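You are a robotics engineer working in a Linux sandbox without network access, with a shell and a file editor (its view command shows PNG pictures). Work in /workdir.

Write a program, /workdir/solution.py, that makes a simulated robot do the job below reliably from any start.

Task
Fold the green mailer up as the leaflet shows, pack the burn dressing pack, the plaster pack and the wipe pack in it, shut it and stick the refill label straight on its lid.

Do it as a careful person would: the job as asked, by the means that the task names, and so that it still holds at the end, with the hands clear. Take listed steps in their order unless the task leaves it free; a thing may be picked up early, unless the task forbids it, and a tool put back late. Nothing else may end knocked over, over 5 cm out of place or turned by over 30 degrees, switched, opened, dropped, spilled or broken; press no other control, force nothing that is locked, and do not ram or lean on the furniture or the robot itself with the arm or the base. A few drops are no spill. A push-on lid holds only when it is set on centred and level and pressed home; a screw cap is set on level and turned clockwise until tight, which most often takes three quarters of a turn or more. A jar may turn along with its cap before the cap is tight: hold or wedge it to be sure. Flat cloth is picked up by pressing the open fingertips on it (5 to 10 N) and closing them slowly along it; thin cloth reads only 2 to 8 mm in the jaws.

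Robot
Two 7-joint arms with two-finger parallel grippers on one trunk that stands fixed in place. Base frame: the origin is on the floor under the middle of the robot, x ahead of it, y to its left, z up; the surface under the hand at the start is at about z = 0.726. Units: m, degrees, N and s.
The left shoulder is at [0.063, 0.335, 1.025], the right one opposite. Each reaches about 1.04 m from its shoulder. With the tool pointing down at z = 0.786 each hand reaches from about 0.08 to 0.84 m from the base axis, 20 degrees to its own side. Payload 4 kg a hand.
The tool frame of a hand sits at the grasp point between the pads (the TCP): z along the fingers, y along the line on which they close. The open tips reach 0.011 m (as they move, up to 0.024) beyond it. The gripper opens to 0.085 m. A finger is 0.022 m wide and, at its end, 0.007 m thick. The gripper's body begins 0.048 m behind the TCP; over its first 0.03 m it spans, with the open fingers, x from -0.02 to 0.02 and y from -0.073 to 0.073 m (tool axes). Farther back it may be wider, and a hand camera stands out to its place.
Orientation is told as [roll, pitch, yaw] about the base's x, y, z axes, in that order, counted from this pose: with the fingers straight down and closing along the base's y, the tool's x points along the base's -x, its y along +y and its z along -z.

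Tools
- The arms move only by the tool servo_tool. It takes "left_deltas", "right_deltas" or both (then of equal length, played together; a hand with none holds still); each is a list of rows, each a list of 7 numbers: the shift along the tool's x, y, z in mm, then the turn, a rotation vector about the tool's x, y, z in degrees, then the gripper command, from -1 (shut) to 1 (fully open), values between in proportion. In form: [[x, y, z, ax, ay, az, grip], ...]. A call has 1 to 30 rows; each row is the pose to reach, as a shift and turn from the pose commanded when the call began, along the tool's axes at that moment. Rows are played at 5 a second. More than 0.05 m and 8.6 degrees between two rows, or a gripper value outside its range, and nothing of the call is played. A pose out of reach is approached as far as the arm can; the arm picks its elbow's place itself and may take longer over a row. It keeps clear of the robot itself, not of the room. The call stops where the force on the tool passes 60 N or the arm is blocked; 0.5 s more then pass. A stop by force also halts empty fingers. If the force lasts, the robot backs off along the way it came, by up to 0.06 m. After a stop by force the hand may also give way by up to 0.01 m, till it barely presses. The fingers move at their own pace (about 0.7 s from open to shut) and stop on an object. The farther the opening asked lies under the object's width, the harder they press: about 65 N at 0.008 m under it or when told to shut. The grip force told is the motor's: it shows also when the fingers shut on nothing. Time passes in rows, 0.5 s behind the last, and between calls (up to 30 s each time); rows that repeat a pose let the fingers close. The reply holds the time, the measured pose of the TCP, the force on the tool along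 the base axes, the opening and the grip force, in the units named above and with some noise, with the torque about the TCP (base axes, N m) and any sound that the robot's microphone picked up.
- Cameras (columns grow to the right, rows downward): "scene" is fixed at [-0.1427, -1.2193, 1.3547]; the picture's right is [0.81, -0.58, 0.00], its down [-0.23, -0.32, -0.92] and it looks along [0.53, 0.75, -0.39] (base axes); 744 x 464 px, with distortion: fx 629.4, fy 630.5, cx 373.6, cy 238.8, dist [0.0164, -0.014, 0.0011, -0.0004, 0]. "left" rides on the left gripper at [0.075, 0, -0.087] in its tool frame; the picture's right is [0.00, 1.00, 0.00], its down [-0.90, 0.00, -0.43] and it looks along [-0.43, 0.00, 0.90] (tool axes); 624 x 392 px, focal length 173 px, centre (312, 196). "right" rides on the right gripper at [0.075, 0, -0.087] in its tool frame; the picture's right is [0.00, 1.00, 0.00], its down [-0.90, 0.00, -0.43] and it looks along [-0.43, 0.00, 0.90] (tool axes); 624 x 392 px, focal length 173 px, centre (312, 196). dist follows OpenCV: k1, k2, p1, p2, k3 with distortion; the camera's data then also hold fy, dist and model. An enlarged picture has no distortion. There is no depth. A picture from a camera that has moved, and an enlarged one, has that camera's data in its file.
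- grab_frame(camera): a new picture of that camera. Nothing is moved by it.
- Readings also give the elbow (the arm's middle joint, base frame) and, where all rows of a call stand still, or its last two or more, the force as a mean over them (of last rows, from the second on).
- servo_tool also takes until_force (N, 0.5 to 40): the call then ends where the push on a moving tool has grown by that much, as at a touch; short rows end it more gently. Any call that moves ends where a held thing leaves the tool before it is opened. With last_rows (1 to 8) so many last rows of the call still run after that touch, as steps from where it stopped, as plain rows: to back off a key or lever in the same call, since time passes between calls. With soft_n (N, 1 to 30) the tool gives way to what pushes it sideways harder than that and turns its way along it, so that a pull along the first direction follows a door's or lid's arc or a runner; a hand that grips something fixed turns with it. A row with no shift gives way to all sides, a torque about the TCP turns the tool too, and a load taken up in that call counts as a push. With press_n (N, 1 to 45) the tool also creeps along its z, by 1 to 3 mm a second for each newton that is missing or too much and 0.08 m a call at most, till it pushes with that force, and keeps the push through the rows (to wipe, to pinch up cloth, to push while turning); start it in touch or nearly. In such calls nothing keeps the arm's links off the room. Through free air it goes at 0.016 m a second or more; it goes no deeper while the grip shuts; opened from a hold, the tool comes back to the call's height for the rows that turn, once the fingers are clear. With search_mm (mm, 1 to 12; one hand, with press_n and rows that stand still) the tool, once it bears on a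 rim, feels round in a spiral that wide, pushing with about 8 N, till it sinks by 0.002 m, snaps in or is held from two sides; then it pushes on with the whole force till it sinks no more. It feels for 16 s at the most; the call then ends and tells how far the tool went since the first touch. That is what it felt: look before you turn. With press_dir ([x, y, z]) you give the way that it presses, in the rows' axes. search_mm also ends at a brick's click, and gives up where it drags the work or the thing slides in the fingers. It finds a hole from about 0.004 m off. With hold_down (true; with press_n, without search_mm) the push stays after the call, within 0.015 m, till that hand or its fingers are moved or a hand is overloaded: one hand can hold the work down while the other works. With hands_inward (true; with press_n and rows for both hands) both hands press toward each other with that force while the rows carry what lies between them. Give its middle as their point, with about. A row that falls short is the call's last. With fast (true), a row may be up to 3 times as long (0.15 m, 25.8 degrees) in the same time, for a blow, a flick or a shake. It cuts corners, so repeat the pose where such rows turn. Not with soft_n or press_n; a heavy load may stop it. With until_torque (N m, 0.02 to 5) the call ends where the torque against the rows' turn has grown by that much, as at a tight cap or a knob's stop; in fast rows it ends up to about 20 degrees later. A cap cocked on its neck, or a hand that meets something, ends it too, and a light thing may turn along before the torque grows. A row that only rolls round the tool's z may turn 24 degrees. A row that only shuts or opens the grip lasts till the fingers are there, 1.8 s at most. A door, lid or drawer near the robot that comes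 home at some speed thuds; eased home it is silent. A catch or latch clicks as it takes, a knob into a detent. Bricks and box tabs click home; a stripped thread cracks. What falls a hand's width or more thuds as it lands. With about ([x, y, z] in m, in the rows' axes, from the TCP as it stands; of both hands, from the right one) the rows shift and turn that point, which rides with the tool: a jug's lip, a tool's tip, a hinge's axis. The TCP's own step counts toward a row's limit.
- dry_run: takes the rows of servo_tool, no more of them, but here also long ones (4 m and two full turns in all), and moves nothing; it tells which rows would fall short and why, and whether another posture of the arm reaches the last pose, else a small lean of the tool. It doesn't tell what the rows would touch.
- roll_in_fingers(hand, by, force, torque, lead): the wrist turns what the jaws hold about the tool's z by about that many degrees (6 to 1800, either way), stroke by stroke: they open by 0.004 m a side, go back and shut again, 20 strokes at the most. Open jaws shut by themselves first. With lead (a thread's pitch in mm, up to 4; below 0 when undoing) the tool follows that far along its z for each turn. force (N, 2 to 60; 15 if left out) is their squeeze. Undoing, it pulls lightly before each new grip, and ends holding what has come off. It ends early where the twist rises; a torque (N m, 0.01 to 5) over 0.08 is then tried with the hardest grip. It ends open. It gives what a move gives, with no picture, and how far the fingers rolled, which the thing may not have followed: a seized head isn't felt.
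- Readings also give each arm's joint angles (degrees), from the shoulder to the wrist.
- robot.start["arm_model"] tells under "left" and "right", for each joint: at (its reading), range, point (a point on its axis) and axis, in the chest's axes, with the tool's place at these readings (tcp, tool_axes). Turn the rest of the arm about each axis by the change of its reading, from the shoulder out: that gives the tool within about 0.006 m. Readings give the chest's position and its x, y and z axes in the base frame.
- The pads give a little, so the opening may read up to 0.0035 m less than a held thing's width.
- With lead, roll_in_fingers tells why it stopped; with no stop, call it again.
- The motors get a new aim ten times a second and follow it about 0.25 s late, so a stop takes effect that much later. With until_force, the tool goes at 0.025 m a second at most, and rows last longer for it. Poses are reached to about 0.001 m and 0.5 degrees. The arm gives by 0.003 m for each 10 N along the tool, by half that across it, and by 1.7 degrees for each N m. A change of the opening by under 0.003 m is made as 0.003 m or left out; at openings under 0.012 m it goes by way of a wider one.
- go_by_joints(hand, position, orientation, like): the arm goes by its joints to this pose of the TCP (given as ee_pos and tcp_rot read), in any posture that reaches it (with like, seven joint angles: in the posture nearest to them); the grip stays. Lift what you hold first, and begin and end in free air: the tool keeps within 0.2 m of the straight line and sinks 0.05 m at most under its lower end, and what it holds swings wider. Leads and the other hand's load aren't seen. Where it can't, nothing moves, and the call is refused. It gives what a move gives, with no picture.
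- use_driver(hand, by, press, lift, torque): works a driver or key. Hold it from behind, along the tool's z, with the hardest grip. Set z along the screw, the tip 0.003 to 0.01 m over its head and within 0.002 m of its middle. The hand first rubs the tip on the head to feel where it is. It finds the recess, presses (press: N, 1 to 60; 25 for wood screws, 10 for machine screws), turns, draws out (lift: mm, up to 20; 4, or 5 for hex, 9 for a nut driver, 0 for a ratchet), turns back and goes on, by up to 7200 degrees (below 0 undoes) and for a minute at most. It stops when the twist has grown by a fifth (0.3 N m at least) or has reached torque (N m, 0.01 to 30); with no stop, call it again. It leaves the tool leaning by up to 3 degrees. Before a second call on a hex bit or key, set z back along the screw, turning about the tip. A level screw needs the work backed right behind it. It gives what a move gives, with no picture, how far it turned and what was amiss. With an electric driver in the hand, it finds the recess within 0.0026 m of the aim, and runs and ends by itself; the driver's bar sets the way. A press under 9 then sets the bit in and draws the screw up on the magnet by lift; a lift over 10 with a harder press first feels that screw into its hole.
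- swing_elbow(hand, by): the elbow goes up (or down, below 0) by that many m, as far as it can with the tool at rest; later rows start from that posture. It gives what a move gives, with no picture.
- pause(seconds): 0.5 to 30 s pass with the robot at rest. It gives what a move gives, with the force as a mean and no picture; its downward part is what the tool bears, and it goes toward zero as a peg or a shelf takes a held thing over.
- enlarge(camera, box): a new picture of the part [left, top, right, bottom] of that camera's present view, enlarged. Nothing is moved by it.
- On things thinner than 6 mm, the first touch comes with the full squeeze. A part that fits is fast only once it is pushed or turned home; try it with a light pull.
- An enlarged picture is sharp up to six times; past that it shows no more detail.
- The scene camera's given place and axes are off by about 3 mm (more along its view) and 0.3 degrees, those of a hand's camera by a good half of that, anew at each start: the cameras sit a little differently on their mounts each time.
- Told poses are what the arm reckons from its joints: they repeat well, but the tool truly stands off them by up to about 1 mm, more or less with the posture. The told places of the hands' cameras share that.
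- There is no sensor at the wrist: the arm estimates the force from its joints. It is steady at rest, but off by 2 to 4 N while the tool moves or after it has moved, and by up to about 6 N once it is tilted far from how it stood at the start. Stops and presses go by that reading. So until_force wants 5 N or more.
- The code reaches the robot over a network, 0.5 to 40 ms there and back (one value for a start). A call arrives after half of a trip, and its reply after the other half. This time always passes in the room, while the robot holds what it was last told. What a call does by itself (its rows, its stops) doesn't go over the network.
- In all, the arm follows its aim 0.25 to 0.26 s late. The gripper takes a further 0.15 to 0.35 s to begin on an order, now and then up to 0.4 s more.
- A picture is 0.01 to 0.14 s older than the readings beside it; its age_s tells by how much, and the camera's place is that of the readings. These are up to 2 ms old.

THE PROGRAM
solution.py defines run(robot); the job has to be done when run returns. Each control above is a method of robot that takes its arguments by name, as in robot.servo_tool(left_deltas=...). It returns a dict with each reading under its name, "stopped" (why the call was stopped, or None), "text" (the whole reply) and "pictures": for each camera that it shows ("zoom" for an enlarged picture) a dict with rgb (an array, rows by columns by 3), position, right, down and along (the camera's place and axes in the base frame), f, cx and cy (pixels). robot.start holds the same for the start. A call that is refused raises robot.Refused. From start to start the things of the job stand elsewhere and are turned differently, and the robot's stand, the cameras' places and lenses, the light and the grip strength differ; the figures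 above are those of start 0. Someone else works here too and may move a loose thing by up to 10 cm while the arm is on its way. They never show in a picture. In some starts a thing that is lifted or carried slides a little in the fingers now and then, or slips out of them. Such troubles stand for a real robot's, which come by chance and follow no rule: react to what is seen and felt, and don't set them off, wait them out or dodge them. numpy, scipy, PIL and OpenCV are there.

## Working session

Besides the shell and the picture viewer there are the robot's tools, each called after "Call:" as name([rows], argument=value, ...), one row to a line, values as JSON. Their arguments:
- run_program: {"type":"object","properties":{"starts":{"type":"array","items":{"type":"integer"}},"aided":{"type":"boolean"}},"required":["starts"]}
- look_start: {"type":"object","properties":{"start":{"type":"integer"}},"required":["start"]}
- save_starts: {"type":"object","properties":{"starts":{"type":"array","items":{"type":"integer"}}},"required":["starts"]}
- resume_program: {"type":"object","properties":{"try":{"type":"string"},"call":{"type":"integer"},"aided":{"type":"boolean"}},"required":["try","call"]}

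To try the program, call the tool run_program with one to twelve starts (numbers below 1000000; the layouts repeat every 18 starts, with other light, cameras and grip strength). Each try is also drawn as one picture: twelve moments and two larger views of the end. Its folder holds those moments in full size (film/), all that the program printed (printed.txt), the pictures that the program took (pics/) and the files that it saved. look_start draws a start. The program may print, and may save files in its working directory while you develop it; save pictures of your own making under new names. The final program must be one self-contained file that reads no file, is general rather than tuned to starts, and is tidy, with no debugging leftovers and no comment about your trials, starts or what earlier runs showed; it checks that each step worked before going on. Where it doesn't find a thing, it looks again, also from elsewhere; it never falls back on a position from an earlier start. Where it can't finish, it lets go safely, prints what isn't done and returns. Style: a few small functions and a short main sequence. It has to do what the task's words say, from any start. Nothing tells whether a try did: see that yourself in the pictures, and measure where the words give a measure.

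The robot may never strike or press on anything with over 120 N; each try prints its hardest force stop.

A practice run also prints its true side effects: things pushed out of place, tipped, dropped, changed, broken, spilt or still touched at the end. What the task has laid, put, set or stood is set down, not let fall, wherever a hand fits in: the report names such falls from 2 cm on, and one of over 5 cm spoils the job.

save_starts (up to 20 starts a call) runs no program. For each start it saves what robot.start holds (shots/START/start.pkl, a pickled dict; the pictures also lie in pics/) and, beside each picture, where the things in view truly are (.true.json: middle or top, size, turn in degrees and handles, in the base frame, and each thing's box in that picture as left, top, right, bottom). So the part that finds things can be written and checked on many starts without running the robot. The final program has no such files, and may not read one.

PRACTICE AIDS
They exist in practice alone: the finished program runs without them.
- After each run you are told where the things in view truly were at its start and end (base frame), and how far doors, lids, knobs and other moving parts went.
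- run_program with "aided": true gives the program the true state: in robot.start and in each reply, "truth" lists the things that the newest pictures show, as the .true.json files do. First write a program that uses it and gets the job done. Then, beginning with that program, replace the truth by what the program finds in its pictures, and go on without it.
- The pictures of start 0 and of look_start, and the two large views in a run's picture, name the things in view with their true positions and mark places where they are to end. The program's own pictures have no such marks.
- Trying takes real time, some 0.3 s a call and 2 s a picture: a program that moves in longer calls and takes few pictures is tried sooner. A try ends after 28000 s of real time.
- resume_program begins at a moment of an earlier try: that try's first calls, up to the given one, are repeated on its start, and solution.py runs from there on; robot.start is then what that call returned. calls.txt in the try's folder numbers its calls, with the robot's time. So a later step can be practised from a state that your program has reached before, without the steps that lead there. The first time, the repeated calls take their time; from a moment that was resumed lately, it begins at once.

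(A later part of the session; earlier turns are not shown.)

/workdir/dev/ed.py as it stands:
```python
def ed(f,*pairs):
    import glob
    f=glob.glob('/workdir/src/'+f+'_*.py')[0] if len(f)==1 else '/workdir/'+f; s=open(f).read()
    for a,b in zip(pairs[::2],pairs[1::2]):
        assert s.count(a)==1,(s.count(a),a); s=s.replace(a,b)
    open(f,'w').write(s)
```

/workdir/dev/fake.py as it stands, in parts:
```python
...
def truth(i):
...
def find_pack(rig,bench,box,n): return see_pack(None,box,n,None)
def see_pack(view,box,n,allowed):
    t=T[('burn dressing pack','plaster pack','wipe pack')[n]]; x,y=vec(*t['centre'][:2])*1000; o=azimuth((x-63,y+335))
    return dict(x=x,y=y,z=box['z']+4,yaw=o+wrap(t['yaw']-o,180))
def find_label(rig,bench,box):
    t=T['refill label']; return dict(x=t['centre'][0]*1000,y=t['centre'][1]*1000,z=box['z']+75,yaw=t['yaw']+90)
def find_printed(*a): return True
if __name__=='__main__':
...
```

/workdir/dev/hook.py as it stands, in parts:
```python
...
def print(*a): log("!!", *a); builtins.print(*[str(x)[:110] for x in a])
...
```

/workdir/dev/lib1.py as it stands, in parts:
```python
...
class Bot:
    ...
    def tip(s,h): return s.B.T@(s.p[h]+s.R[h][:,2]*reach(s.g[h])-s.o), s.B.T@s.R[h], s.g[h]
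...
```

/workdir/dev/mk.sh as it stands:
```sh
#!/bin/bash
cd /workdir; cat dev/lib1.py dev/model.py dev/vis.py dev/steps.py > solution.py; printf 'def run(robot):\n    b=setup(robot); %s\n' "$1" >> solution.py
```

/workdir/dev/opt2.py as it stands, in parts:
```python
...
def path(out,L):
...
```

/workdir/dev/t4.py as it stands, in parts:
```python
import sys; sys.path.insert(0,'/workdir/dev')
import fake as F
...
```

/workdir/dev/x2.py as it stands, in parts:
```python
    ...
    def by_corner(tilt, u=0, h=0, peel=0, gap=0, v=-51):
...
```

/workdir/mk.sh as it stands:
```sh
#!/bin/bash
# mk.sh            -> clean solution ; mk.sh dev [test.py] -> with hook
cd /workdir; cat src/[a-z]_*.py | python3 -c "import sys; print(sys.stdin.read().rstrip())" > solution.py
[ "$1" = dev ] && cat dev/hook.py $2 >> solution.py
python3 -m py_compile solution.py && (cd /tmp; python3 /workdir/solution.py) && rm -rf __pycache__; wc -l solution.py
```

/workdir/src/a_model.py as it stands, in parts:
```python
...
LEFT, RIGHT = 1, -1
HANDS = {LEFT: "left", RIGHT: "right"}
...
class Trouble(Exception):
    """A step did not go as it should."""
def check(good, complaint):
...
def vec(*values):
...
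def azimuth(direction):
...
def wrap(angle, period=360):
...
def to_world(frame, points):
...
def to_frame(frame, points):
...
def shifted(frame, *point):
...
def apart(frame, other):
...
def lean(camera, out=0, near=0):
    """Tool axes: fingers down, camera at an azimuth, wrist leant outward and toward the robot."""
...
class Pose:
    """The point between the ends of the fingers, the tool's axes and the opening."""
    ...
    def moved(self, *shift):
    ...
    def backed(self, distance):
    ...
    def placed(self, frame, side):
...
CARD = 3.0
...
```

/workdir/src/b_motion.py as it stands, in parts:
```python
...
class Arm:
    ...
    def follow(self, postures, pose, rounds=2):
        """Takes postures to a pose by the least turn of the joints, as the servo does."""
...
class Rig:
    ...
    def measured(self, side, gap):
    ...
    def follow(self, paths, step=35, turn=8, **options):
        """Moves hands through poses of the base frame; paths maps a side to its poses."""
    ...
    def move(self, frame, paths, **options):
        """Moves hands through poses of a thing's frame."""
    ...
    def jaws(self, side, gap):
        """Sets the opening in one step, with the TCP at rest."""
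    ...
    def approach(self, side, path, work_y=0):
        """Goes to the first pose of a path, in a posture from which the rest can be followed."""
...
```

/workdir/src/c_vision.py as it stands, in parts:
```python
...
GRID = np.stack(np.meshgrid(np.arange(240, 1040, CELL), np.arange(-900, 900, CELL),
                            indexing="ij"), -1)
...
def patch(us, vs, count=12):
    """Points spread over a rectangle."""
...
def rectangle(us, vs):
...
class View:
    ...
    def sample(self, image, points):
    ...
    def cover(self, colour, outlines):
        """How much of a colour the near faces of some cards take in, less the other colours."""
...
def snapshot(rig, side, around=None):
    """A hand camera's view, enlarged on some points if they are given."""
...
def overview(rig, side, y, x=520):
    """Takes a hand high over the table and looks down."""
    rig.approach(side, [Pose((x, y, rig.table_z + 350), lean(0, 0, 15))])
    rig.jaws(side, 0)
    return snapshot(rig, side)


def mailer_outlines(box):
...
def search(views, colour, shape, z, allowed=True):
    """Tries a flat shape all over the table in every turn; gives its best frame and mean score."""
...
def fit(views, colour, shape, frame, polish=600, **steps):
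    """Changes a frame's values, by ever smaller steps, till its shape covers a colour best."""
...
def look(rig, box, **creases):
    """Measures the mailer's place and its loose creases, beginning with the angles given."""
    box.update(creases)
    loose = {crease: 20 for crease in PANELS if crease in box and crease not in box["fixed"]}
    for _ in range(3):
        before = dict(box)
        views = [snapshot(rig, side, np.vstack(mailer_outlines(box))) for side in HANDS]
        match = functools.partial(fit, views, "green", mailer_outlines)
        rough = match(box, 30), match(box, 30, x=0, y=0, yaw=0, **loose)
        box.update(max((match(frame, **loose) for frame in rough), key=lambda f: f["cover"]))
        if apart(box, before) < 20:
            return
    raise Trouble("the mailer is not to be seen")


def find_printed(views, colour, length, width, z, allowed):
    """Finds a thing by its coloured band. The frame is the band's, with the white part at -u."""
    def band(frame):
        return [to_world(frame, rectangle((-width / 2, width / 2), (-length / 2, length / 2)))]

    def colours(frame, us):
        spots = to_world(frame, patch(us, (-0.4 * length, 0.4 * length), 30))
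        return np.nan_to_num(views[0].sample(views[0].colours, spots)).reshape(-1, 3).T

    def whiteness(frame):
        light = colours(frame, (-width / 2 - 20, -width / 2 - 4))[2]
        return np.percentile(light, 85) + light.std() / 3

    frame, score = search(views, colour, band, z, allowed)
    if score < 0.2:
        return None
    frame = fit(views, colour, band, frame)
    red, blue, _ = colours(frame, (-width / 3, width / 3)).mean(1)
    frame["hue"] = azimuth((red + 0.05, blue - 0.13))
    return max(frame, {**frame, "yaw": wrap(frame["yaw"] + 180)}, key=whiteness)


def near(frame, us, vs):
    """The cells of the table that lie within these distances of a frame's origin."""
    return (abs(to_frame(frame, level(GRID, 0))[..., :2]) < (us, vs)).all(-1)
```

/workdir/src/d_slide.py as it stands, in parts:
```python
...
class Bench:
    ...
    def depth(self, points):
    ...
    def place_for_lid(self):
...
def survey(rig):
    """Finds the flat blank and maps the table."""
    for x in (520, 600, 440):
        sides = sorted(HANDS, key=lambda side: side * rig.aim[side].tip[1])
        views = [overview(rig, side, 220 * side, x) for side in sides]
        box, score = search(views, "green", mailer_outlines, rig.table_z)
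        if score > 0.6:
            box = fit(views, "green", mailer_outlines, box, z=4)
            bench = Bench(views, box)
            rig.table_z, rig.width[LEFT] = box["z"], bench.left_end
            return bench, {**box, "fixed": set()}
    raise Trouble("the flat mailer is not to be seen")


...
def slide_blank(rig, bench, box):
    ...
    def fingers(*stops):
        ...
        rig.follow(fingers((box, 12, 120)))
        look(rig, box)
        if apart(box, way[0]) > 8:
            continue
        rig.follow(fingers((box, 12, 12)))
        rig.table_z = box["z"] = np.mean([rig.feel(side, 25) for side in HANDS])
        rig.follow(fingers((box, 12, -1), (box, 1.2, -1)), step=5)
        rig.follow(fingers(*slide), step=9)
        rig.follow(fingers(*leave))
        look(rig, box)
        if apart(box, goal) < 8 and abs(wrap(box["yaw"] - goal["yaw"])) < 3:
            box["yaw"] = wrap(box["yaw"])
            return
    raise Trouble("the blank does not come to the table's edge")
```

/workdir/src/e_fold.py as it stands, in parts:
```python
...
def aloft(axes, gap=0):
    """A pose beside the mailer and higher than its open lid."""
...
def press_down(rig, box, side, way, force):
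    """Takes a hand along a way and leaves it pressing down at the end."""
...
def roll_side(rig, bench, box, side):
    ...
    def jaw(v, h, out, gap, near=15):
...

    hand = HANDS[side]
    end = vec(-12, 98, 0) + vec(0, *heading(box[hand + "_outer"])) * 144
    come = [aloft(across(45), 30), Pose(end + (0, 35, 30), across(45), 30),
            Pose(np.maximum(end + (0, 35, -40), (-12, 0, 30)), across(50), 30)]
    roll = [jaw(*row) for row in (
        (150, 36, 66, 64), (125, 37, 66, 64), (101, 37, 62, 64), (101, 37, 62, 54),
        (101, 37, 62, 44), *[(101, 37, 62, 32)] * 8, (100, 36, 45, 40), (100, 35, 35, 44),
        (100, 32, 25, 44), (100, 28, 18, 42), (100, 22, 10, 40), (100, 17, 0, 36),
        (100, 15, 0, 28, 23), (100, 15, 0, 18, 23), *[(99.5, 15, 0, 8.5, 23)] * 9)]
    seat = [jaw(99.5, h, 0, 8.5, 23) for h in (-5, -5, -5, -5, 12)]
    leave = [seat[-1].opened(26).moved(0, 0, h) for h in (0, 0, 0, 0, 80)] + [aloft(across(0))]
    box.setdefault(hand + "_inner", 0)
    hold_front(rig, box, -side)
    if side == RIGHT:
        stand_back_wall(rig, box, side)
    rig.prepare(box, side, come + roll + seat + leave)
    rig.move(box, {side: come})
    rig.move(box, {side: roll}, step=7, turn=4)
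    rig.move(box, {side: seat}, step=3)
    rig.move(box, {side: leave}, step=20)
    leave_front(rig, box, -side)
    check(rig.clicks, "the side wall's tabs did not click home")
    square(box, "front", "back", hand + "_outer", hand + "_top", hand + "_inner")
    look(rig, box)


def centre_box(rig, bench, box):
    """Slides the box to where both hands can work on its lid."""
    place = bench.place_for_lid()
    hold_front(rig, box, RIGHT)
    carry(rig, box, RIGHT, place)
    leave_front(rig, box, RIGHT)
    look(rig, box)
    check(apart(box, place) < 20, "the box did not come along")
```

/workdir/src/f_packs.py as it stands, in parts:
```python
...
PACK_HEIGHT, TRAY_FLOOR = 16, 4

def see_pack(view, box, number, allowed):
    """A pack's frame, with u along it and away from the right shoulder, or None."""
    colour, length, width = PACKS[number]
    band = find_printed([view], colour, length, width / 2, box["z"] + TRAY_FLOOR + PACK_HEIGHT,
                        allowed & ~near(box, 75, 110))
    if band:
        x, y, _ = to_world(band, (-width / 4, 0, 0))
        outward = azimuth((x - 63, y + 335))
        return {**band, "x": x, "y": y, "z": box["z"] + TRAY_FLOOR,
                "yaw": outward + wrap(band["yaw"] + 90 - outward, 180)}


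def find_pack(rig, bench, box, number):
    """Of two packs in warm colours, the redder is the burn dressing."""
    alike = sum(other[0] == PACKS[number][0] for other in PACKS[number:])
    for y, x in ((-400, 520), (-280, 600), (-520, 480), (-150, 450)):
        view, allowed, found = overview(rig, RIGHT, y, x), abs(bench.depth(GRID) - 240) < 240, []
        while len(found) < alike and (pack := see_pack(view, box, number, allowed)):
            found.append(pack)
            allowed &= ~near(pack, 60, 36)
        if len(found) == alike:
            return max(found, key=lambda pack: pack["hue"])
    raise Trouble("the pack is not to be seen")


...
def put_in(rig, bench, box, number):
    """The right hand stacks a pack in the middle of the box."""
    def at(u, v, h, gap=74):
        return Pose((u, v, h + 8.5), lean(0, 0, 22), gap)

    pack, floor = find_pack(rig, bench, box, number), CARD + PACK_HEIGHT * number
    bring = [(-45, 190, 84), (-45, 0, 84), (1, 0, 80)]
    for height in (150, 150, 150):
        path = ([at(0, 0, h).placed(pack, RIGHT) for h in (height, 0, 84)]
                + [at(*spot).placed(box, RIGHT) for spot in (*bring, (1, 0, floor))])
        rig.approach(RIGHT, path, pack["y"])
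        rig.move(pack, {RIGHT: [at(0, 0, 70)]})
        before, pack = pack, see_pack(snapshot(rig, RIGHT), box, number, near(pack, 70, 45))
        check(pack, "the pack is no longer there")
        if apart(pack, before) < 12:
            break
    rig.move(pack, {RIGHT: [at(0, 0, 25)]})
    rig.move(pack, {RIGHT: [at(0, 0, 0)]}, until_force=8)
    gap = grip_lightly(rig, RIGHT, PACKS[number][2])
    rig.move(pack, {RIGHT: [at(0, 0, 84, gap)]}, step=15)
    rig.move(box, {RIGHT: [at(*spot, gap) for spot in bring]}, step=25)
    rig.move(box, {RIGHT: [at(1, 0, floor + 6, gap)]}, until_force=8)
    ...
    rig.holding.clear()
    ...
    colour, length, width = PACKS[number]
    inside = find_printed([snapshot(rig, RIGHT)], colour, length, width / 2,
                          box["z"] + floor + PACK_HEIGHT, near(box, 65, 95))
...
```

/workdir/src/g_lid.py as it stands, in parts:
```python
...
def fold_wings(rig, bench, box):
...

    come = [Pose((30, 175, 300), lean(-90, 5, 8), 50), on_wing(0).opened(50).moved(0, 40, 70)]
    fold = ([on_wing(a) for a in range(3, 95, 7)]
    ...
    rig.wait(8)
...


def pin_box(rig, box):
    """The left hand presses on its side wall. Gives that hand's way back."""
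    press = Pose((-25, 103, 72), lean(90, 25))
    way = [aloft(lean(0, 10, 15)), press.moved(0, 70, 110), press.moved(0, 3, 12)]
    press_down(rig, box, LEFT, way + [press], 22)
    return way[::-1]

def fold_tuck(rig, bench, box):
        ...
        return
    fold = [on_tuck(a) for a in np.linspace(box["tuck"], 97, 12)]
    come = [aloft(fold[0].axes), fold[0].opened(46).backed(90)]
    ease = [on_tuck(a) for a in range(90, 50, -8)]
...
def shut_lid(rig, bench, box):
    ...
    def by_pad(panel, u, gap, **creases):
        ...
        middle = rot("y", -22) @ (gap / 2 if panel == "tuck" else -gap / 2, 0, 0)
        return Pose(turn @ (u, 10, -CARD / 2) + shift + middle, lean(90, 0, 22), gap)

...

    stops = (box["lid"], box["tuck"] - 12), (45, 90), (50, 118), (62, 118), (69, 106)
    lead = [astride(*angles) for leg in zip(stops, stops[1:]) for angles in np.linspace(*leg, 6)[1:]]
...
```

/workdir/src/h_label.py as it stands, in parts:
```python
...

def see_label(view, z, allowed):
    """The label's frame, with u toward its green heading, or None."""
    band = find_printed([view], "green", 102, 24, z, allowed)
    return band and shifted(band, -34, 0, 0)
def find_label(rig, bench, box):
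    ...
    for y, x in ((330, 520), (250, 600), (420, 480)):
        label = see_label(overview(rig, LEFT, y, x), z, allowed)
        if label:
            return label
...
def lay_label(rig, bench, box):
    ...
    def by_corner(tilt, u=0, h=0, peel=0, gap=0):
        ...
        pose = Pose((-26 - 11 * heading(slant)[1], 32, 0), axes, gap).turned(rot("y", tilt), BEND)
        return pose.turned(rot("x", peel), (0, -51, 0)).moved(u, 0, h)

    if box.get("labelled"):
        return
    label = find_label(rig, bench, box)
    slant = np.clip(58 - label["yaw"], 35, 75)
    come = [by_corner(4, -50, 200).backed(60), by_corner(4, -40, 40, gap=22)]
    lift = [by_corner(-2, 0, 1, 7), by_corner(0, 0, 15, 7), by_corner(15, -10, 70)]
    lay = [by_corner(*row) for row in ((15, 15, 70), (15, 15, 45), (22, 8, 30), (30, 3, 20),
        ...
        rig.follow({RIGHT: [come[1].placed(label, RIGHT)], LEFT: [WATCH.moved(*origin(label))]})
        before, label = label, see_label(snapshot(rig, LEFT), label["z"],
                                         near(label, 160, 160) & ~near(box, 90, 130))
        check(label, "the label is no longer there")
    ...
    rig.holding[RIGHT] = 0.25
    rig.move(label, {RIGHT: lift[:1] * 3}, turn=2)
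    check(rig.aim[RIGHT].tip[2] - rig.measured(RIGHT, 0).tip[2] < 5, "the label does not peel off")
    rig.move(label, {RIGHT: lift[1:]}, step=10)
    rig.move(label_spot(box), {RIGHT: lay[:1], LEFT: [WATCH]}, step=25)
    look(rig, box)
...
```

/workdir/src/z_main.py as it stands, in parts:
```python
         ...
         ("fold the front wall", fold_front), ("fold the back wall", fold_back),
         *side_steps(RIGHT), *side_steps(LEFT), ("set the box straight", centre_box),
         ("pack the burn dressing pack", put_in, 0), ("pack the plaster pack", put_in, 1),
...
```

```bash
cd /workdir && python3 - <<'E'
import sys; sys.path.insert(0,'/workdir/dev')
from ed import ed
ed('d','''        rig.follow(fingers(*leave))
''','''        rig.follow(fingers(*leave))
        box.update(way[-1])
''')
ed('c','''        rough = match(box, 30), match(box, 30, x=0, y=0, yaw=0, **loose)
''','''        around = [{**box, **shifted(box, *spot), "yaw": box["yaw"] + turn} for turn in (-25, 0, 25)
                  for spot in patch((-105, 105), (-105, 105), 7).reshape(-1, 3)]
        likely = max(around, key=lambda f: sum(v.cover("green", mailer_outlines(f)) for v in views))
        rough = match(likely, 30), match(box, 30, x=0, y=0, yaw=0, **loose)
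''')
s=open('src/c_vision.py').read()
a=s.index('def find_printed'); b=s.index('def near(')
s=s[:a]+'''def find_printed(rig, side, colour, length, width, z, allowed):
    """Finds a thing by its coloured band. The frame is the band's, with the small print at -u."""
    def band(frame):
        return [to_world(frame, rectangle((-width / 2, width / 2), (-length / 2, length / 2)))]

    def colours(frame, us):
        spots = to_world(frame, patch(us, (-0.42 * length, 0.42 * length), 60))
        return np.nan_to_num(view.sample(view.colours, spots)).T

    def small_print(frame):
        light = colours(frame, (-width / 2 - 21, -width / 2 - 3))[2]
        return np.minimum(abs(np.diff(light, 2)), 0.15).mean()

    frame, score = search([snapshot(rig, side)], colour, band, z, allowed)
    if score < 0.2:
        return None
    view = snapshot(rig, side, to_world(frame, rectangle((-45, 45), (-60, 60))))
    frame = fit([view], colour, band, frame)
    red, blue, _ = colours(frame, (-width / 3, width / 3)).mean((1, 2))
    frame["hue"] = azimuth((red + 0.05, blue - 0.13))
    return max(frame, {**frame, "yaw": wrap(frame["yaw"] + 180)}, key=small_print)


'''+s[b:]
open('src/c_vision.py','w').write(s)
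ed('f','def see_pack(view,','def see_pack(rig,','''find_printed([view], colour, length, width / 2, box["z"] + TRAY_FLOOR + PACK_HEIGHT,
                        allowed''','''find_printed(rig, RIGHT, colour, length, width / 2, box["z"] + TRAY_FLOOR + PACK_HEIGHT,
                        allowed''',
'''        view, allowed, found = overview(rig, RIGHT, y, x), abs(bench.depth(GRID) - 240) < 240, []
''','''        overview(rig, RIGHT, y, x)
        allowed, found = abs(bench.depth(GRID) - 240) < 240, []
''','see_pack(view, box','see_pack(rig, box','see_pack(snapshot(rig, RIGHT), box','see_pack(rig, box',
'find_printed([snapshot(rig, RIGHT)], colour','find_printed(rig, RIGHT, colour','[at(0, 0, 70)]','[at(-20, 0, 80)]',
'for height in (150, 150, 150):','for _ in range(3):','(height, 0, 84)','(150, 0, 84)')
ed('c','''    """Takes a hand high over the table and looks down."""''','''    """Takes a hand high over the table, with its camera looking down."""''','''    rig.jaws(side, 0)
    return snapshot(rig, side)
''','''    rig.jaws(side, 0)
''')
ed('d','''        sides = sorted(HANDS, key=lambda side: side * rig.aim[side].tip[1])
        views = [overview(rig, side, 220 * side, x) for side in sides]
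''','''        for side in sorted(HANDS, key=lambda side: side * rig.aim[side].tip[1]):
            overview(rig, side, 220 * side, x)
        views = [snapshot(rig, side) for side in HANDS]
''')
ed('h','def see_label(view,','def see_label(rig,','find_printed([view],','find_printed(rig, LEFT,',
'''        label = see_label(overview(rig, LEFT, y, x), z, allowed)
        if label:''','''        overview(rig, LEFT, y, x)
        if label := see_label(rig, z, allowed):''','''see_label(snapshot(rig, LEFT), label["z"],
                                         near(label, 160, 160) & ~near(box, 90, 130))''','''see_label(rig, label["z"], near(label, 160, 160) & ~near(box, 90, 130))''',
'''    lift = [by_corner(-2, 0, 1, 7), by_corner(0, 0, 15, 7), by_corner(15, -10, 70)]''','''    tug = [by_corner(0, 0, -1)] * 2 + [by_corner(0, 0, 0, 5)] * 4 + [by_corner(0, 0, 9, 5)] * 2
    lift = [by_corner(0, 0, 20, 5), by_corner(15, -10, 70)]''','(0, -51, 0)).moved','(0, 32, 0)).moved',
'''    rig.move(label, {RIGHT: lift[:1] * 3}, turn=2)
    check(rig.aim[RIGHT].tip[2] - rig.measured(RIGHT, 0).tip[2] < 5, "the label does not peel off")
    rig.move(label, {RIGHT: lift[1:]}, step=10)
''','''    check(any(peels_off() for _ in range(8)), "the label does not peel off")
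    rig.move(label, {RIGHT: lift[:1]}, until_force=8)
    rig.move(label, {RIGHT: lift[1:]}, step=10)
''','''    if box.get("labelled"):''','''    def peels_off():
        rig.move(label, {RIGHT: tug})
        return rig.aim[RIGHT].tip[2] - rig.measured(RIGHT, 0).tip[2] < 2.8

    if box.get("labelled"):''')
ed('e','''(100, 22, 10, 40), (100, 17, 0, 36),
        (100, 15, 0, 28, 23), (100, 15, 0, 18, 23), *[(99.5, 15, 0, 8.5, 23)] * 9)]
    seat = [jaw(99.5, h, 0, 8.5, 23) for h in (-5, -5, -5, -5, 12)]
''','''(100, 22, 10, 40), (100, 17, 0, 36))]
    squeeze = [jaw(100, 18, 0, 28, 23)] * 2 + [jaw(99.5, 21, 0, 8.5, 23)] * 8
    seat = [jaw(99.5, h, 0, 8.5, 23) for h in (-5, -5, -5, -5, 21)]
''','come + roll + seat','come + roll + squeeze + seat','''    rig.move(box, {side: seat}, step=3)
''','''    for _ in range(3):
        rig.move(box, {side: squeeze}, step=7, turn=4)
        rig.move(box, {side: seat}, step=3)
        if rig.clicks:
            break
''')
s=open('src/e_fold.py').read()
s=s[:s.index('def centre_box')]+'''def centre_box(rig, bench, box):
    """Between the open fingers of both hands the box slides to where they can work on it."""
    def beside(v, h):
        return Pose((-8, v, h), lean(90, 22, 18), 56)

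    place = bench.place_for_lid()
    come = [aloft(lean(90, 22, 18)), beside(165, 130), beside(135, 80), beside(130, 35)]
    for _ in range(3):
        if apart(box, place) < 25 and abs(box["yaw"]) < 6:
            return
        for side in sorted(HANDS, key=lambda side: -side * (box["y"] - place["y"])):
            rig.approach(side, [pose.placed(frame, side) for frame, way in (
                (box, come), ({**box, **place}, come[::-1])) for pose in way], box["y"])
        rig.move(box, dict.fromkeys(HANDS, come))
        rig.move(box, dict.fromkeys(HANDS, [beside(107, 35)]), step=6)
        box.update(place)
        rig.move(box, dict.fromkeys(HANDS, [beside(107, 35)] * 2), step=12, turn=3)
        rig.move(box, dict.fromkeys(HANDS, come[::-1]))
        look(rig, box)
    raise Trouble("the box does not come along")
'''
open('src/e_fold.py','w').write(s)
ed('g','''    press = Pose((-25, 103, 72), lean(90, 25))
    way = [aloft(lean(0, 10, 15)), press.moved(0, 70, 110), press.moved(0, 3, 12)]
    press_down(rig, box, LEFT, way + [press], 22)''','''    press = Pose((-15, 92, 76), lean(0, 40))
    way = [aloft(lean(0, 20, 10)), press.moved(0, 70, 90), press.moved(0, 6, 10)]
    press_down(rig, box, LEFT, way + [press], 28)''','(u, 10, -CARD / 2)','(u, -35, -CARD / 2)',
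'''    come = [Pose((30, 175''','''    centre_box(rig, bench, box)
    come = [Pose((30, 175''','''        return
    fold = [on_tuck''','''        return
    centre_box(rig, bench, box)
    fold = [on_tuck''','''    stops = (box''','''    centre_box(rig, bench, box)
    stops = (box''')
ed('f','''    pack, floor = find''','''    centre_box(rig, bench, box)
    pack, floor = find''')
ed('h','''    label = find_label(rig''','''    centre_box(rig, bench, box)
    label = find_label(rig''')
ed('z',''' ("set the box straight", centre_box),''','')
E
./mk.sh dev; sed -i 's/^def find_printed(\*a): return True/def find_printed(*a): return True\ndef see_label(rig,z,a): return find_label(0,0,box)\ndef measure_label(rig,side,e,*a): return e/' dev/fake.py; nproc; time (seq 0 17 | xargs -P 6 -n 3 python3 dev/fake.py)
```

```text
1372 solution.py
2
9 [(496, -44), (531, -44), (600, -28), (537, -124), (630, -44)] 556.0 
12 [(530, 1), (565, 1), (600, 0), (600, -28), (630, -44)] 688.0 
3 [(500, -23), (535, -23), (600, -16), (549, -112), (630, -44)] 572.0 
6 [(506, -2), (541, -2), (600, 0), (598, -52), (630, -44)] 605.9599999999991 
0 [(501, -125), (536, -125), (541, -120), (520, -212), (630, -44)] 492.0 
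15 [(500, -1), (535, -1), (600, 0), (600, -48), (630, -44)] 652.0 
13 [(501, 81), (536, 81), (586, 68), (600, -4), (630, -44)] 692.0 
16 [(480, -4), (515, -4), (600, -8), (556, -104), (630, -44)] 556.0 
10 [(509, -53), (544, -53), (589, -64), (520, -160), (630, -44)] 548.0 
4 [(502, -117), (537, -117), (541, -120), (520, -212), (630, -44)] 518.4399999999987 
7 [(500, 2), (535, 2), (600, 0), (600, -32), (630, 128)] 644.0 fold_wings/l:3,q4,w274,l[1067] press_label/r:-101,q4,w768,l[1243]
1 [(521, 7), (556, 7), (600, 0), (600, -32), (630, -44)] 648.0 
11 [(514, 0), (549, 0), (600, 0), (570, -88), (630, -44)] 596.0 
17 [(492, -41), (527, -41), (600, -24), (541, -120), (630, -44)] 564.0 
5 [(506, -19), (541, -19), (600, 0), (563, -96), (630, -44)] 596.0 
8 [(519, 102), (554, 102), (600, 0), (600, -20), (630, -44)] 632.0 
14 [(489, 182), (524, 182), (576, 80), (600, 0), (630, -16)] 768.0 put_in2/r:-28,q4,w745,l[1024]
2 [(520, -80), (555, -80), (583, -72), (520, -168), (630, -44)] 516.0 
real	1m12.540s
user	2m20.372s
sys	0m1.912s
```

```bash
cd /workdir && sed -i 's/beside(107, 35)/beside(106, 35)/' src/e_fold.py && python3 - <<'E'
import sys; sys.path.insert(0,'dev'); sys.argv=sys.argv[:1]
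from fake import *
for i in range(18):
    T=truth(i); o=[]
    for n in ('burn dressing pack','plaster pack','wipe pack'):
        t=T[n]; x,y=vec(*t['centre'][:2])*1000; az=azimuth((x-63,y+335)); d=wrap(t['yaw']-az,180)
        w=[np.linalg.norm(Pose((0,0,12.5),lean(0,0,k),74).placed(dict(x=x,y=y,z=726,yaw=az+d),-1).backed(300).tip-(63,-335,1025)) for k in (22,32)]
        if w[0]>670: o.append(f"{n[:4]} r{np.hypot(x-63,y+335):.0f} d{d:.0f} w{w[0]:.0f}/{w[1]:.0f}")
    if o: print(i,o)
E
```

```text
14 ['wipe r726 d-88 w731/738']
```

```bash
cd /workdir && python3 - <<'E'
import sys; sys.path.insert(0,'/workdir/dev')
from ed import ed
ed('f','Pose((u, v, h + 8.5), lean(0, 0, 22), gap)','Pose((u, v, h + 8.5 + abs(stretch) / 3), lean(0, stretch, 22), gap)',
'''    bring = [''','''    aside = to_frame(pack, vec(63, -335, 0))[1]
    stretch = np.interp(aside, (-730, -680, 680, 730), (6, 0, 0, -6))
    bring = [''','(150, 0, 84)','(130, 0, 84)')
E
./mk.sh dev; python3 dev/fake.py 14
```

```text
1374 solution.py
14 [(489, 182), (524, 182), (576, 80), (600, 0), (630, -16)] 768.0 
```

Call:
run_program(starts=[2,4,7,14,5], aided=true)

```text
start 2: the program ran to its end; ended at 991 s after 475 calls; force stops 0; side effects: none; picture: runs/064_start2/film.png
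truly, at the start (base frame, m): green mailer middle [0.595, -0.08, 0.726], turned -104.0 degrees; burn dressing pack middle [0.626, -0.524, 0.737], turned -140.0 degrees; green mailer inside top [0.599, -0.081, 0.728], turned -104.0 degrees; plaster pack middle [0.573, -0.46, 0.737], turned -142.0 degrees; wipe pack middle [0.681, -0.589, 0.737], turned -138.0 degrees; refill label middle [0.69, 0.258, 0.8], turned -111.0 degrees; refill tray middle [0.626, -0.524, 0.732], turned -140.0 degrees; green mailer front wall middle [0.502, -0.056, 0.726], turned to 0.0 degrees (shut 90.0, open 0.0); green mailer left front ear middle [0.533, 0.062, 0.726], turned to -0.0 degrees (shut 90.0, open 0.0); green mailer right inner wall middle [0.544, -0.281, 0.726], turned to 0.0 degrees (shut 90.0, open 0.0); green mailer right front ear middle [0.473, -0.175, 0.726], turned to -0.0 degrees (shut 90.0, open 0.0); green mailer right wall top middle [0.553, -0.245, 0.726], turned to 0.0 degrees (shut 90.0, open 0.0); green mailer left outer wall middle [0.627, 0.049, 0.726], turned to 0.0 degrees (shut 90.0, open 0.0); green mailer left wall top middle [0.637, 0.086, 0.726], turned to 0.0 degrees (shut 90.0, open 0.0); green mailer right outer wall middle [0.562, -0.209, 0.726], turned to 0.0 degrees (shut 90.0, open 0.0); green mailer right back ear middle [0.657, -0.222, 0.726], turned to 0.0 degrees (shut 90.0, open 0.0)
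truly, at the end (base frame, m): refill label middle [0.635, -0.072, 0.795], turned -92.0 degrees; green mailer lid middle [0.632, -0.054, 0.793], turned to 91.5 degrees (shut 90.0, open 0.0); green mailer right wall top middle [0.628, -0.15, 0.796], turned to 89.1 degrees (shut 90.0, open 0.0); green mailer left wall top middle [0.635, 0.041, 0.796], turned to 88.7 degrees (shut 90.0, open 0.0); green mailer front wall middle [0.57, -0.052, 0.761], turned to 89.4 degrees (shut 90.0, open 0.0); green mailer tuck flap middle [0.573, -0.052, 0.76], turned to 88.1 degrees (shut 90.0, open 0.0); green mailer right lid wing middle [0.63, -0.142, 0.767], turned to 89.1 degrees (shut 90.0, open 0.0); green mailer back wall middle [0.693, -0.057, 0.761], turned to 90.7 degrees (shut 90.0, open 0.0); green mailer right inner wall middle [0.628, -0.146, 0.762], turned to 90.3 degrees (shut 90.0, open 0.0); green mailer right outer wall middle [0.628, -0.153, 0.761], turned to 89.6 degrees (shut 90.0, open 0.0); green mailer left lid wing middle [0.636, 0.033, 0.767], turned to 89.1 degrees (shut 90.0, open 0.0); green mailer left inner wall middle [0.635, 0.037, 0.762], turned to 90.7 degrees (shut 90.0, open 0.0); green mailer left outer wall middle [0.636, 0.044, 0.761], turned to 89.6 degrees (shut 90.0, open 0.0); label feeder middle [0.724, 0.245, 0.762], turned -111.0 degrees; mailer leaflet middle [1.028, -0.131, 0.858], turned -98.0 degrees
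truly, parts that move: green mailer front wall turns from 90 (shut) to 0 (open) degrees: 0 at the start, 0 to 135 on the way, 89.4 at the end; green mailer left front ear turns from 90 (shut) to 0 (open) degrees: -0 at the start, -1.3 to 171.9 on the way, 90 at the end; green mailer right inner wall turns from 90 (shut) to 0 (open) degrees: 0 at the start, -0.9 to 101.9 on the way, 90.3 at the end; green mailer right front ear turns from 90 (shut) to 0 (open) degrees: -0 at the start, -1.3 to 171.5 on the way, 89.5 at the end; green mailer right wall top turns from 90 (shut) to 0 (open) degrees: 0 at the start, -0.6 to 99 on the way, 89.1 at the end; green mailer left outer wall turns from 90 (shut) to 0 (open) degrees: 0 at the start, 0 to 90.4 on the way, 89.6 at the end; green mailer left wall top turns from 90 (shut) to 0 (open) degrees: 0 at the start, -0.2 to 99.3 on the way, 88.7 at the end; green mailer right outer wall turns from 90 (shut) to 0 (open) degrees: 0 at the start, 0 to 90.5 on the way, 89.6 at the end
Trying to pack the burn dressing pack: go_by_joints was refused: it found no way there; nothing moved.
Trying to fold the tuck flap: the tuck flap is not creased.
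Trying to shut the lid: the lid is not shut.

start 4: the program ran to its end; ended at 1053 s after 481 calls; force stops 0; side effects: none; picture: runs/064_start4/film.png
truly, at the start (base frame, m): green mailer middle [0.589, -0.164, 0.727], turned -32.0 degrees; burn dressing pack middle [0.578, -0.557, 0.738], turned -73.0 degrees; green mailer inside top [0.591, -0.161, 0.729], turned -32.0 degrees; plaster pack middle [0.498, -0.581, 0.738], turned -75.0 degrees; wipe pack middle [0.659, -0.531, 0.738], turned -71.0 degrees; refill label middle [0.577, 0.225, 0.801], turned -115.0 degrees; green mailer left inner wall middle [0.412, -0.054, 0.727], turned to -0.0 degrees (shut 90.0, open 0.0); green mailer left wall top middle [0.444, -0.074, 0.727], turned to -0.0 degrees (shut 90.0, open 0.0); green mailer left outer wall middle [0.476, -0.094, 0.727], turned to -0.0 degrees (shut 90.0, open 0.0); green mailer left back ear middle [0.535, -0.019, 0.727], turned to 0.0 degrees (shut 90.0, open 0.0); green mailer left front ear middle [0.435, -0.18, 0.727], turned to -0.0 degrees (shut 90.0, open 0.0); green mailer left lid wing middle [0.594, 0.057, 0.727], turned to 0.0 degrees (shut 90.0, open 0.0); refill tray middle [0.578, -0.557, 0.733], turned -73.0 degrees; green mailer back wall middle [0.64, -0.083, 0.727], turned to -0.0 degrees (shut 90.0, open 0.0); green mailer front wall middle [0.538, -0.246, 0.727], turned to 0.0 degrees (shut 90.0, open 0.0); label feeder middle [0.61, 0.21, 0.763], turned -115.0 degrees
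truly, at the end (base frame, m): wipe pack middle [0.655, -0.046, 0.769], turned -1.0 degrees; refill label middle [0.577, 0.225, 0.801], turned -115.0 degrees; label feeder middle [0.611, 0.21, 0.763], turned -115.0 degrees; green mailer left wall top middle [0.652, 0.038, 0.796], turned to 89.8 degrees (shut 90.0, open 0.0); green mailer left lid wing middle [0.647, 0.03, 0.794], turned to 88.2 degrees (shut 90.0, open 0.0); green mailer right wall top middle [0.657, -0.152, 0.796], turned to 89.9 degrees (shut 90.0, open 0.0); green mailer right lid wing middle [0.652, -0.145, 0.794], turned to 88.7 degrees (shut 90.0, open 0.0); green mailer left outer wall middle [0.652, 0.041, 0.762], turned to 89.6 degrees (shut 90.0, open 0.0); green mailer left inner wall middle [0.652, 0.035, 0.762], turned to 90.4 degrees (shut 90.0, open 0.0); green mailer tuck flap middle [0.573, -0.059, 0.83], turned to 36.9 degrees (shut 90.0, open 0.0); green mailer lid middle [0.659, -0.057, 0.818], turned to 68.1 degrees (shut 90.0, open 0.0); green mailer right outer wall middle [0.658, -0.156, 0.762], turned to 89.6 degrees (shut 90.0, open 0.0); green mailer right inner wall middle [0.657, -0.149, 0.762], turned to 89.5 degrees (shut 90.0, open 0.0); green mailer front wall middle [0.594, -0.059, 0.762], turned to 91.0 degrees (shut 90.0, open 0.0); green mailer back wall middle [0.716, -0.055, 0.762], turned to 91.1 degrees (shut 90.0, open 0.0); refill tray middle [0.584, -0.558, 0.733], turned -73.0 degrees
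truly, parts that move: green mailer left inner wall turns from 90 (shut) to 0 (open) degrees: -0 at the start, -0.4 to 109.7 on the way, 90.4 at the end; green mailer left wall top turns from 90 (shut) to 0 (open) degrees: -0 at the start, -0.1 to 99 on the way, 89.8 at the end; green mailer left outer wall turns from 90 (shut) to 0 (open) degrees: -0 at the start, -0 to 90.6 on the way, 89.6 at the end; green mailer left back ear turns from 90 (shut) to 0 (open) degrees: 0 at the start, -15.5 to 124.6 on the way, 89.6 at the end; green mailer left front ear turns from 90 (shut) to 0 (open) degrees: -0 at the start, -4.3 to 172 on the way, 89.9 at the end; green mailer left lid wing turns from 90 (shut) to 0 (open) degrees: 0 at the start, 0 to 91.1 on the way, 88.2 at the end; green mailer back wall turns from 90 (shut) to 0 (open) degrees: -0 at the start, -0.2 to 149 on the way, 91.1 at the end; green mailer front wall turns from 90 (shut) to 0 (open) degrees: 0 at the start, 0 to 136.8 on the way, 91 at the end
Trying to fold the left ears in: an ear still stands out.
Trying to fold the left ears in: an ear still stands out.
Trying to shut the lid: the lid is not shut.
Trying to shut the lid: the lid is not shut.
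Trying to shut the lid: the lid is not shut.
Trying to shut the lid: the lid is not shut.
Trying to shut the lid: the lid is not shut.
Stopped, as a step keeps failing. Not done: shut the lid, lay the label on the lid, press the label on

start 7: the program ran to its end; ended at 705 s after 348 calls; force stops 0; side effects: none; picture: runs/064_start7/film.png
truly, at the start (base frame, m): green mailer middle [0.558, 0.082, 0.723], turned -71.0 degrees; burn dressing pack middle [0.772, -0.388, 0.734], turned 172.0 degrees; green mailer inside top [0.562, 0.083, 0.725], turned -71.0 degrees; plaster pack middle [0.783, -0.306, 0.734], turned 170.0 degrees; wipe pack middle [0.761, -0.473, 0.734], turned 174.0 degrees; refill label middle [0.602, 0.397, 0.797], turned -109.0 degrees; green mailer left outer wall middle [0.516, 0.208, 0.723], turned to 0.0 degrees (shut 90.0, open 0.0); green mailer left wall top middle [0.504, 0.244, 0.723], turned to 0.0 degrees (shut 90.0, open 0.0); green mailer left front ear middle [0.429, 0.168, 0.723], turned to -0.0 degrees (shut 90.0, open 0.0); green mailer left inner wall middle [0.492, 0.279, 0.723], turned to 0.0 degrees (shut 90.0, open 0.0); green mailer left back ear middle [0.609, 0.228, 0.723], turned to 0.0 degrees (shut 90.0, open 0.0); green mailer front wall middle [0.468, 0.051, 0.723], turned to 0.0 degrees (shut 90.0, open 0.0); green mailer back wall middle [0.649, 0.113, 0.723], turned to -0.0 degrees (shut 90.0, open 0.0); label feeder middle [0.637, 0.384, 0.759], turned -109.0 degrees; green mailer left lid wing middle [0.703, 0.25, 0.723], turned to 0.0 degrees (shut 90.0, open 0.0); green mailer right front ear middle [0.508, -0.064, 0.723], turned to -0.0 degrees (shut 90.0, open 0.0)
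truly, at the end (base frame, m): green mailer middle [0.757, -0.055, 0.723], turned -66.0 degrees; burn dressing pack middle [0.744, -0.055, 0.733], turned -156.0 degrees; green mailer inside top [0.761, -0.054, 0.725], turned -66.0 degrees; plaster pack middle [0.741, -0.058, 0.749], turned -156.0 degrees; wipe pack middle [0.738, -0.059, 0.765], turned -156.0 degrees; refill label middle [0.602, 0.397, 0.797], turned -109.0 degrees; green mailer left lid wing middle [0.737, 0.045, 0.843], turned to 60.6 degrees (shut 90.0, open 0.0); green mailer tuck flap middle [0.762, -0.053, 0.93], turned to 23.2 degrees (shut 90.0, open 0.0); green mailer right lid wing middle [0.812, -0.132, 0.842], turned to 78.7 degrees (shut 90.0, open 0.0); green mailer left wall top middle [0.719, 0.032, 0.792], turned to 88.1 degrees (shut 90.0, open 0.0); label feeder middle [0.637, 0.384, 0.759], turned -109.0 degrees; green mailer right wall top middle [0.795, -0.143, 0.793], turned to 81.1 degrees (shut 90.0, open 0.0); green mailer left outer wall middle [0.718, 0.035, 0.758], turned to 89.6 degrees (shut 90.0, open 0.0); green mailer right front ear middle [0.764, -0.156, 0.756], turned to 89.6 degrees (shut 90.0, open 0.0); green mailer left inner wall middle [0.72, 0.028, 0.758], turned to 91.3 degrees (shut 90.0, open 0.0); green mailer lid middle [0.797, -0.038, 0.849], turned to 18.2 degrees (shut 90.0, open 0.0)
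truly, parts that move: green mailer left outer wall turns from 90 (shut) to 0 (open) degrees: 0 at the start, 0 to 90.4 on the way, 89.6 at the end; green mailer left wall top turns from 90 (shut) to 0 (open) degrees: 0 at the start, -0.2 to 99.4 on the way, 88.1 at the end; green mailer left front ear turns from 90 (shut) to 0 (open) degrees: -0 at the start, -5.1 to 172 on the way, 89.5 at the end; green mailer left inner wall turns from 90 (shut) to 0 (open) degrees: 0 at the start, -0.4 to 107.3 on the way, 91.3 at the end; green mailer left back ear turns from 90 (shut) to 0 (open) degrees: 0 at the start, -9.9 to 120.5 on the way, 89.5 at the end; green mailer front wall turns from 90 (shut) to 0 (open) degrees: 0 at the start, 0 to 137.3 on the way, 90 at the end; green mailer back wall turns from 90 (shut) to 0 (open) degrees: -0 at the start, -0 to 148 on the way, 90.9 at the end; green mailer left lid wing turns from 90 (shut) to 0 (open) degrees: 0 at the start, -0.1 to 90.4 on the way, 60.6 at the end
Trying to fold the tuck flap: the mailer is not to be seen.
Trying to shut the lid: go_by_joints was refused: it found no way there; nothing moved.
Trying to shut the lid: go_by_joints was refused: it found no way there; nothing moved.
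Trying to shut the lid: go_by_joints was refused: it found no way there; nothing moved.
Trying to shut the lid: go_by_joints was refused: it found no way there; nothing moved.
Trying to shut the lid: go_by_joints was refused: it found no way there; nothing moved.
Stopped, as a step keeps failing. Not done: shut the lid, lay the label on the lid, press the label on

start 14: the program ran to its end; ended at 853 s after 473 calls; force stops 0; side effects: refill wipes broken; picture: runs/064_start14/film.png
truly, at the start (base frame, m): green mailer middle [0.652, 0.229, 0.726], turned 149.0 degrees; burn dressing pack middle [0.695, -0.226, 0.737], turned -80.0 degrees; green mailer inside top [0.65, 0.226, 0.728], turned 149.0 degrees; plaster pack middle [0.613, -0.241, 0.737], turned -82.0 degrees; wipe pack middle [0.779, -0.212, 0.737], turned -78.0 degrees; refill label middle [0.598, 0.521, 0.8], turned -70.0 degrees; green mailer right wall top middle [0.506, 0.317, 0.726], turned to 0.0 degrees (shut 90.0, open 0.0); green mailer right inner wall middle [0.474, 0.337, 0.726], turned to 0.0 degrees (shut 90.0, open 0.0); green mailer right outer wall middle [0.538, 0.298, 0.726], turned to 0.0 degrees (shut 90.0, open 0.0); green mailer right front ear middle [0.596, 0.373, 0.726], turned to -0.0 degrees (shut 90.0, open 0.0); green mailer right back ear middle [0.498, 0.211, 0.726], turned to 0.0 degrees (shut 90.0, open 0.0); label feeder middle [0.633, 0.534, 0.762], turned -70.0 degrees; green mailer front wall middle [0.702, 0.311, 0.726], turned to 0.0 degrees (shut 90.0, open 0.0); green mailer back wall middle [0.603, 0.147, 0.726], turned to -0.0 degrees (shut 90.0, open 0.0); green mailer right lid wing middle [0.457, 0.124, 0.726], turned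 to 0.0 degrees (shut 90.0, open 0.0); green mailer lid middle [0.554, 0.066, 0.726], turned to 0.0 degrees (shut 90.0, open 0.0)
truly, at the end (base frame, m): green mailer middle [0.626, -0.008, 0.726], turned -91.0 degrees; burn dressing pack middle [0.629, 0.0, 0.736], turned -8.0 degrees; green mailer inside top [0.63, -0.008, 0.728], turned -91.0 degrees; plaster pack middle [0.629, 0.001, 0.752], turned 173.0 degrees; wipe pack middle [0.723, -0.243, 0.737], turned -77.0 degrees; refill label middle [0.598, 0.521, 0.8], turned -70.0 degrees; green mailer right lid wing middle [0.685, -0.122, 0.856], turned to 1.5 degrees (shut 90.0, open 0.0); green mailer tuck flap middle [0.685, -0.009, 0.946], turned to -0.0 degrees (shut 90.0, open 0.0); green mailer left lid wing middle [0.688, 0.104, 0.856], turned to 1.1 degrees (shut 90.0, open 0.0); green mailer lid middle [0.687, -0.009, 0.855], turned to 1.0 degrees (shut 90.0, open 0.0); green mailer right wall top middle [0.625, -0.104, 0.796], turned to 86.0 degrees (shut 90.0, open 0.0); green mailer left wall top middle [0.628, 0.087, 0.796], turned to 80.2 degrees (shut 90.0, open 0.0); refill tray middle [0.742, -0.228, 0.732], turned -80.0 degrees; green mailer right outer wall middle [0.625, -0.107, 0.761], turned to 89.6 degrees (shut 90.0, open 0.0); green mailer right inner wall middle [0.625, -0.1, 0.762], turned to 93.4 degrees (shut 90.0, open 0.0); green mailer left outer wall middle [0.628, 0.09, 0.761], turned to 89.7 degrees (shut 90.0, open 0.0)
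truly, parts that move: green mailer right wall top turns from 90 (shut) to 0 (open) degrees: 0 at the start, 0 to 99.2 on the way, 86 at the end; green mailer right inner wall turns from 90 (shut) to 0 (open) degrees: 0 at the start, 0 to 101.5 on the way, 93.4 at the end; green mailer right outer wall turns from 90 (shut) to 0 (open) degrees: 0 at the start, -0.4 to 90.5 on the way, 89.6 at the end; green mailer right front ear turns from 90 (shut) to 0 (open) degrees: -0 at the start, -12.3 to 171.3 on the way, 89.7 at the end; green mailer right back ear turns from 90 (shut) to 0 (open) degrees: 0 at the start, -34.9 to 120.2 on the way, 89.6 at the end; green mailer front wall turns from 90 (shut) to 0 (open) degrees: 0 at the start, 0 to 140.9 on the way, 90 at the end; green mailer back wall turns from 90 (shut) to 0 (open) degrees: -0 at the start, -0.1 to 149.1 on the way, 89.9 at the end; green mailer right lid wing turns from 90 (shut) to 0 (open) degrees: 0 at the start, -1.3 to 1.7 on the way, 1.5 at the end
Trying to pack the wipe pack: the jaws missed the pack.
Trying to pack the wipe pack: the jaws missed the pack.
Trying to pack the wipe pack: the jaws missed the pack.
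Trying to pack the wipe pack: the jaws missed the pack.
Trying to pack the wipe pack: the jaws missed the pack.
Stopped, as a step keeps failing. Not done: pack the wipe pack, fold the lid's wings, fold the tuck flap, shut the lid, lay the label on the lid, press th

start 5: the program ran to its end; ended at 936 s after 470 calls; force stops 0; side effects: none; picture: runs/064_start5/film.png
truly, at the start (base frame, m): green mailer middle [0.598, 0.013, 0.727], turned -53.0 degrees; burn dressing pack middle [0.643, -0.429, 0.737], turned 110.0 degrees; green mailer inside top [0.601, 0.015, 0.728], turned -53.0 degrees; plaster pack middle [0.721, -0.401, 0.737], turned 108.0 degrees; wipe pack middle [0.563, -0.458, 0.737], turned 112.0 degrees; refill label middle [0.471, 0.314, 0.8], turned -77.0 degrees; green mailer left front ear middle [0.449, 0.054, 0.727], turned to -0.0 degrees (shut 90.0, open 0.0); green mailer left outer wall middle [0.518, 0.119, 0.727], turned to 0.0 degrees (shut 90.0, open 0.0); green mailer left wall top middle [0.496, 0.15, 0.727], turned to 0.0 degrees (shut 90.0, open 0.0); green mailer front wall middle [0.521, -0.045, 0.727], turned to 0.0 degrees (shut 90.0, open 0.0); green mailer left inner wall middle [0.473, 0.179, 0.727], turned to 0.0 degrees (shut 90.0, open 0.0); green mailer left back ear middle [0.6, 0.168, 0.727], turned to 0.0 degrees (shut 90.0, open 0.0); refill tray middle [0.643, -0.429, 0.732], turned 110.0 degrees; green mailer back wall middle [0.675, 0.07, 0.727], turned to -0.0 degrees (shut 90.0, open 0.0); green mailer right front ear middle [0.595, -0.142, 0.727], turned to -0.0 degrees (shut 90.0, open 0.0); label feeder middle [0.507, 0.322, 0.763], turned -77.0 degrees
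truly, at the end (base frame, m): green mailer middle [0.634, -0.044, 0.727], turned -90.0 degrees; burn dressing pack middle [0.637, -0.028, 0.736], turned -173.0 degrees; plaster pack middle [0.636, -0.027, 0.752], turned -173.0 degrees; wipe pack middle [0.635, -0.027, 0.768], turned -173.0 degrees; refill label middle [0.471, 0.314, 0.8], turned -77.0 degrees; green mailer right lid wing middle [0.647, -0.135, 0.84], turned to 81.8 degrees (shut 90.0, open 0.0); green mailer tuck flap middle [0.615, -0.044, 0.907], turned to 61.8 degrees (shut 90.0, open 0.0); green mailer right wall top middle [0.634, -0.139, 0.795], turned to 93.9 degrees (shut 90.0, open 0.0); green mailer lid middle [0.67, -0.044, 0.85], turned to 24.3 degrees (shut 90.0, open 0.0); green mailer right outer wall middle [0.634, -0.143, 0.761], turned to 89.6 degrees (shut 90.0, open 0.0); green mailer right front ear middle [0.6, -0.139, 0.76], turned to 89.6 degrees (shut 90.0, open 0.0); green mailer right inner wall middle [0.634, -0.135, 0.761], turned to 85.5 degrees (shut 90.0, open 0.0); label feeder middle [0.507, 0.322, 0.763], turned -77.0 degrees; refill tray middle [0.646, -0.43, 0.732], turned 110.0 degrees; green mailer front wall middle [0.572, -0.044, 0.761], turned to 90.1 degrees (shut 90.0, open 0.0); green mailer back wall middle [0.695, -0.044, 0.761], turned to 90.1 degrees (shut 90.0, open 0.0)
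truly, parts that move: green mailer left front ear turns from 90 (shut) to 0 (open) degrees: -0 at the start, -7.5 to 170.7 on the way, 89.6 at the end; green mailer left outer wall turns from 90 (shut) to 0 (open) degrees: 0 at the start, -0.3 to 90.4 on the way, 89.6 at the end; green mailer left wall top turns from 90 (shut) to 0 (open) degrees: 0 at the start, -0.5 to 99.4 on the way, 83.9 at the end; green mailer front wall turns from 90 (shut) to 0 (open) degrees: 0 at the start, 0 to 138.6 on the way, 90.1 at the end; green mailer left inner wall turns from 90 (shut) to 0 (open) degrees: 0 at the start, -1.1 to 110.3 on the way, 95.4 at the end; green mailer left back ear turns from 90 (shut) to 0 (open) degrees: 0 at the start, -14.4 to 119.2 on the way, 89.6 at the end; green mailer back wall turns from 90 (shut) to 0 (open) degrees: -0 at the start, -0 to 149 on the way, 90.1 at the end; green mailer right front ear turns from 90 (shut) to 0 (open) degrees: -0 at the start, -7.5 to 172 on the way, 89.6 at the end
Trying to fold the right ears in: a move stopped: stopped in row 1 (left hand): the force on the tool changed 
Trying to shut the lid: the lid is not shut.
Trying to shut the lid: the lid is not shut.
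Trying to lay the label on the lid: go_by_joints was refused: it found no way there; nothing moved.
Trying to lay the label on the lid: go_by_joints was refused: it found no way there; nothing moved.
Trying to lay the label on the lid: go_by_joints was refused: it found no way there; nothing moved.
Trying to lay the label on the lid: go_by_joints was refused: it found no way there; nothing moved.
Trying to lay the label on the lid: go_by_joints was refused: it found no way there; nothing moved.
Stopped, as a step keeps failing. Not done: lay the label on the lid, press the label on
```

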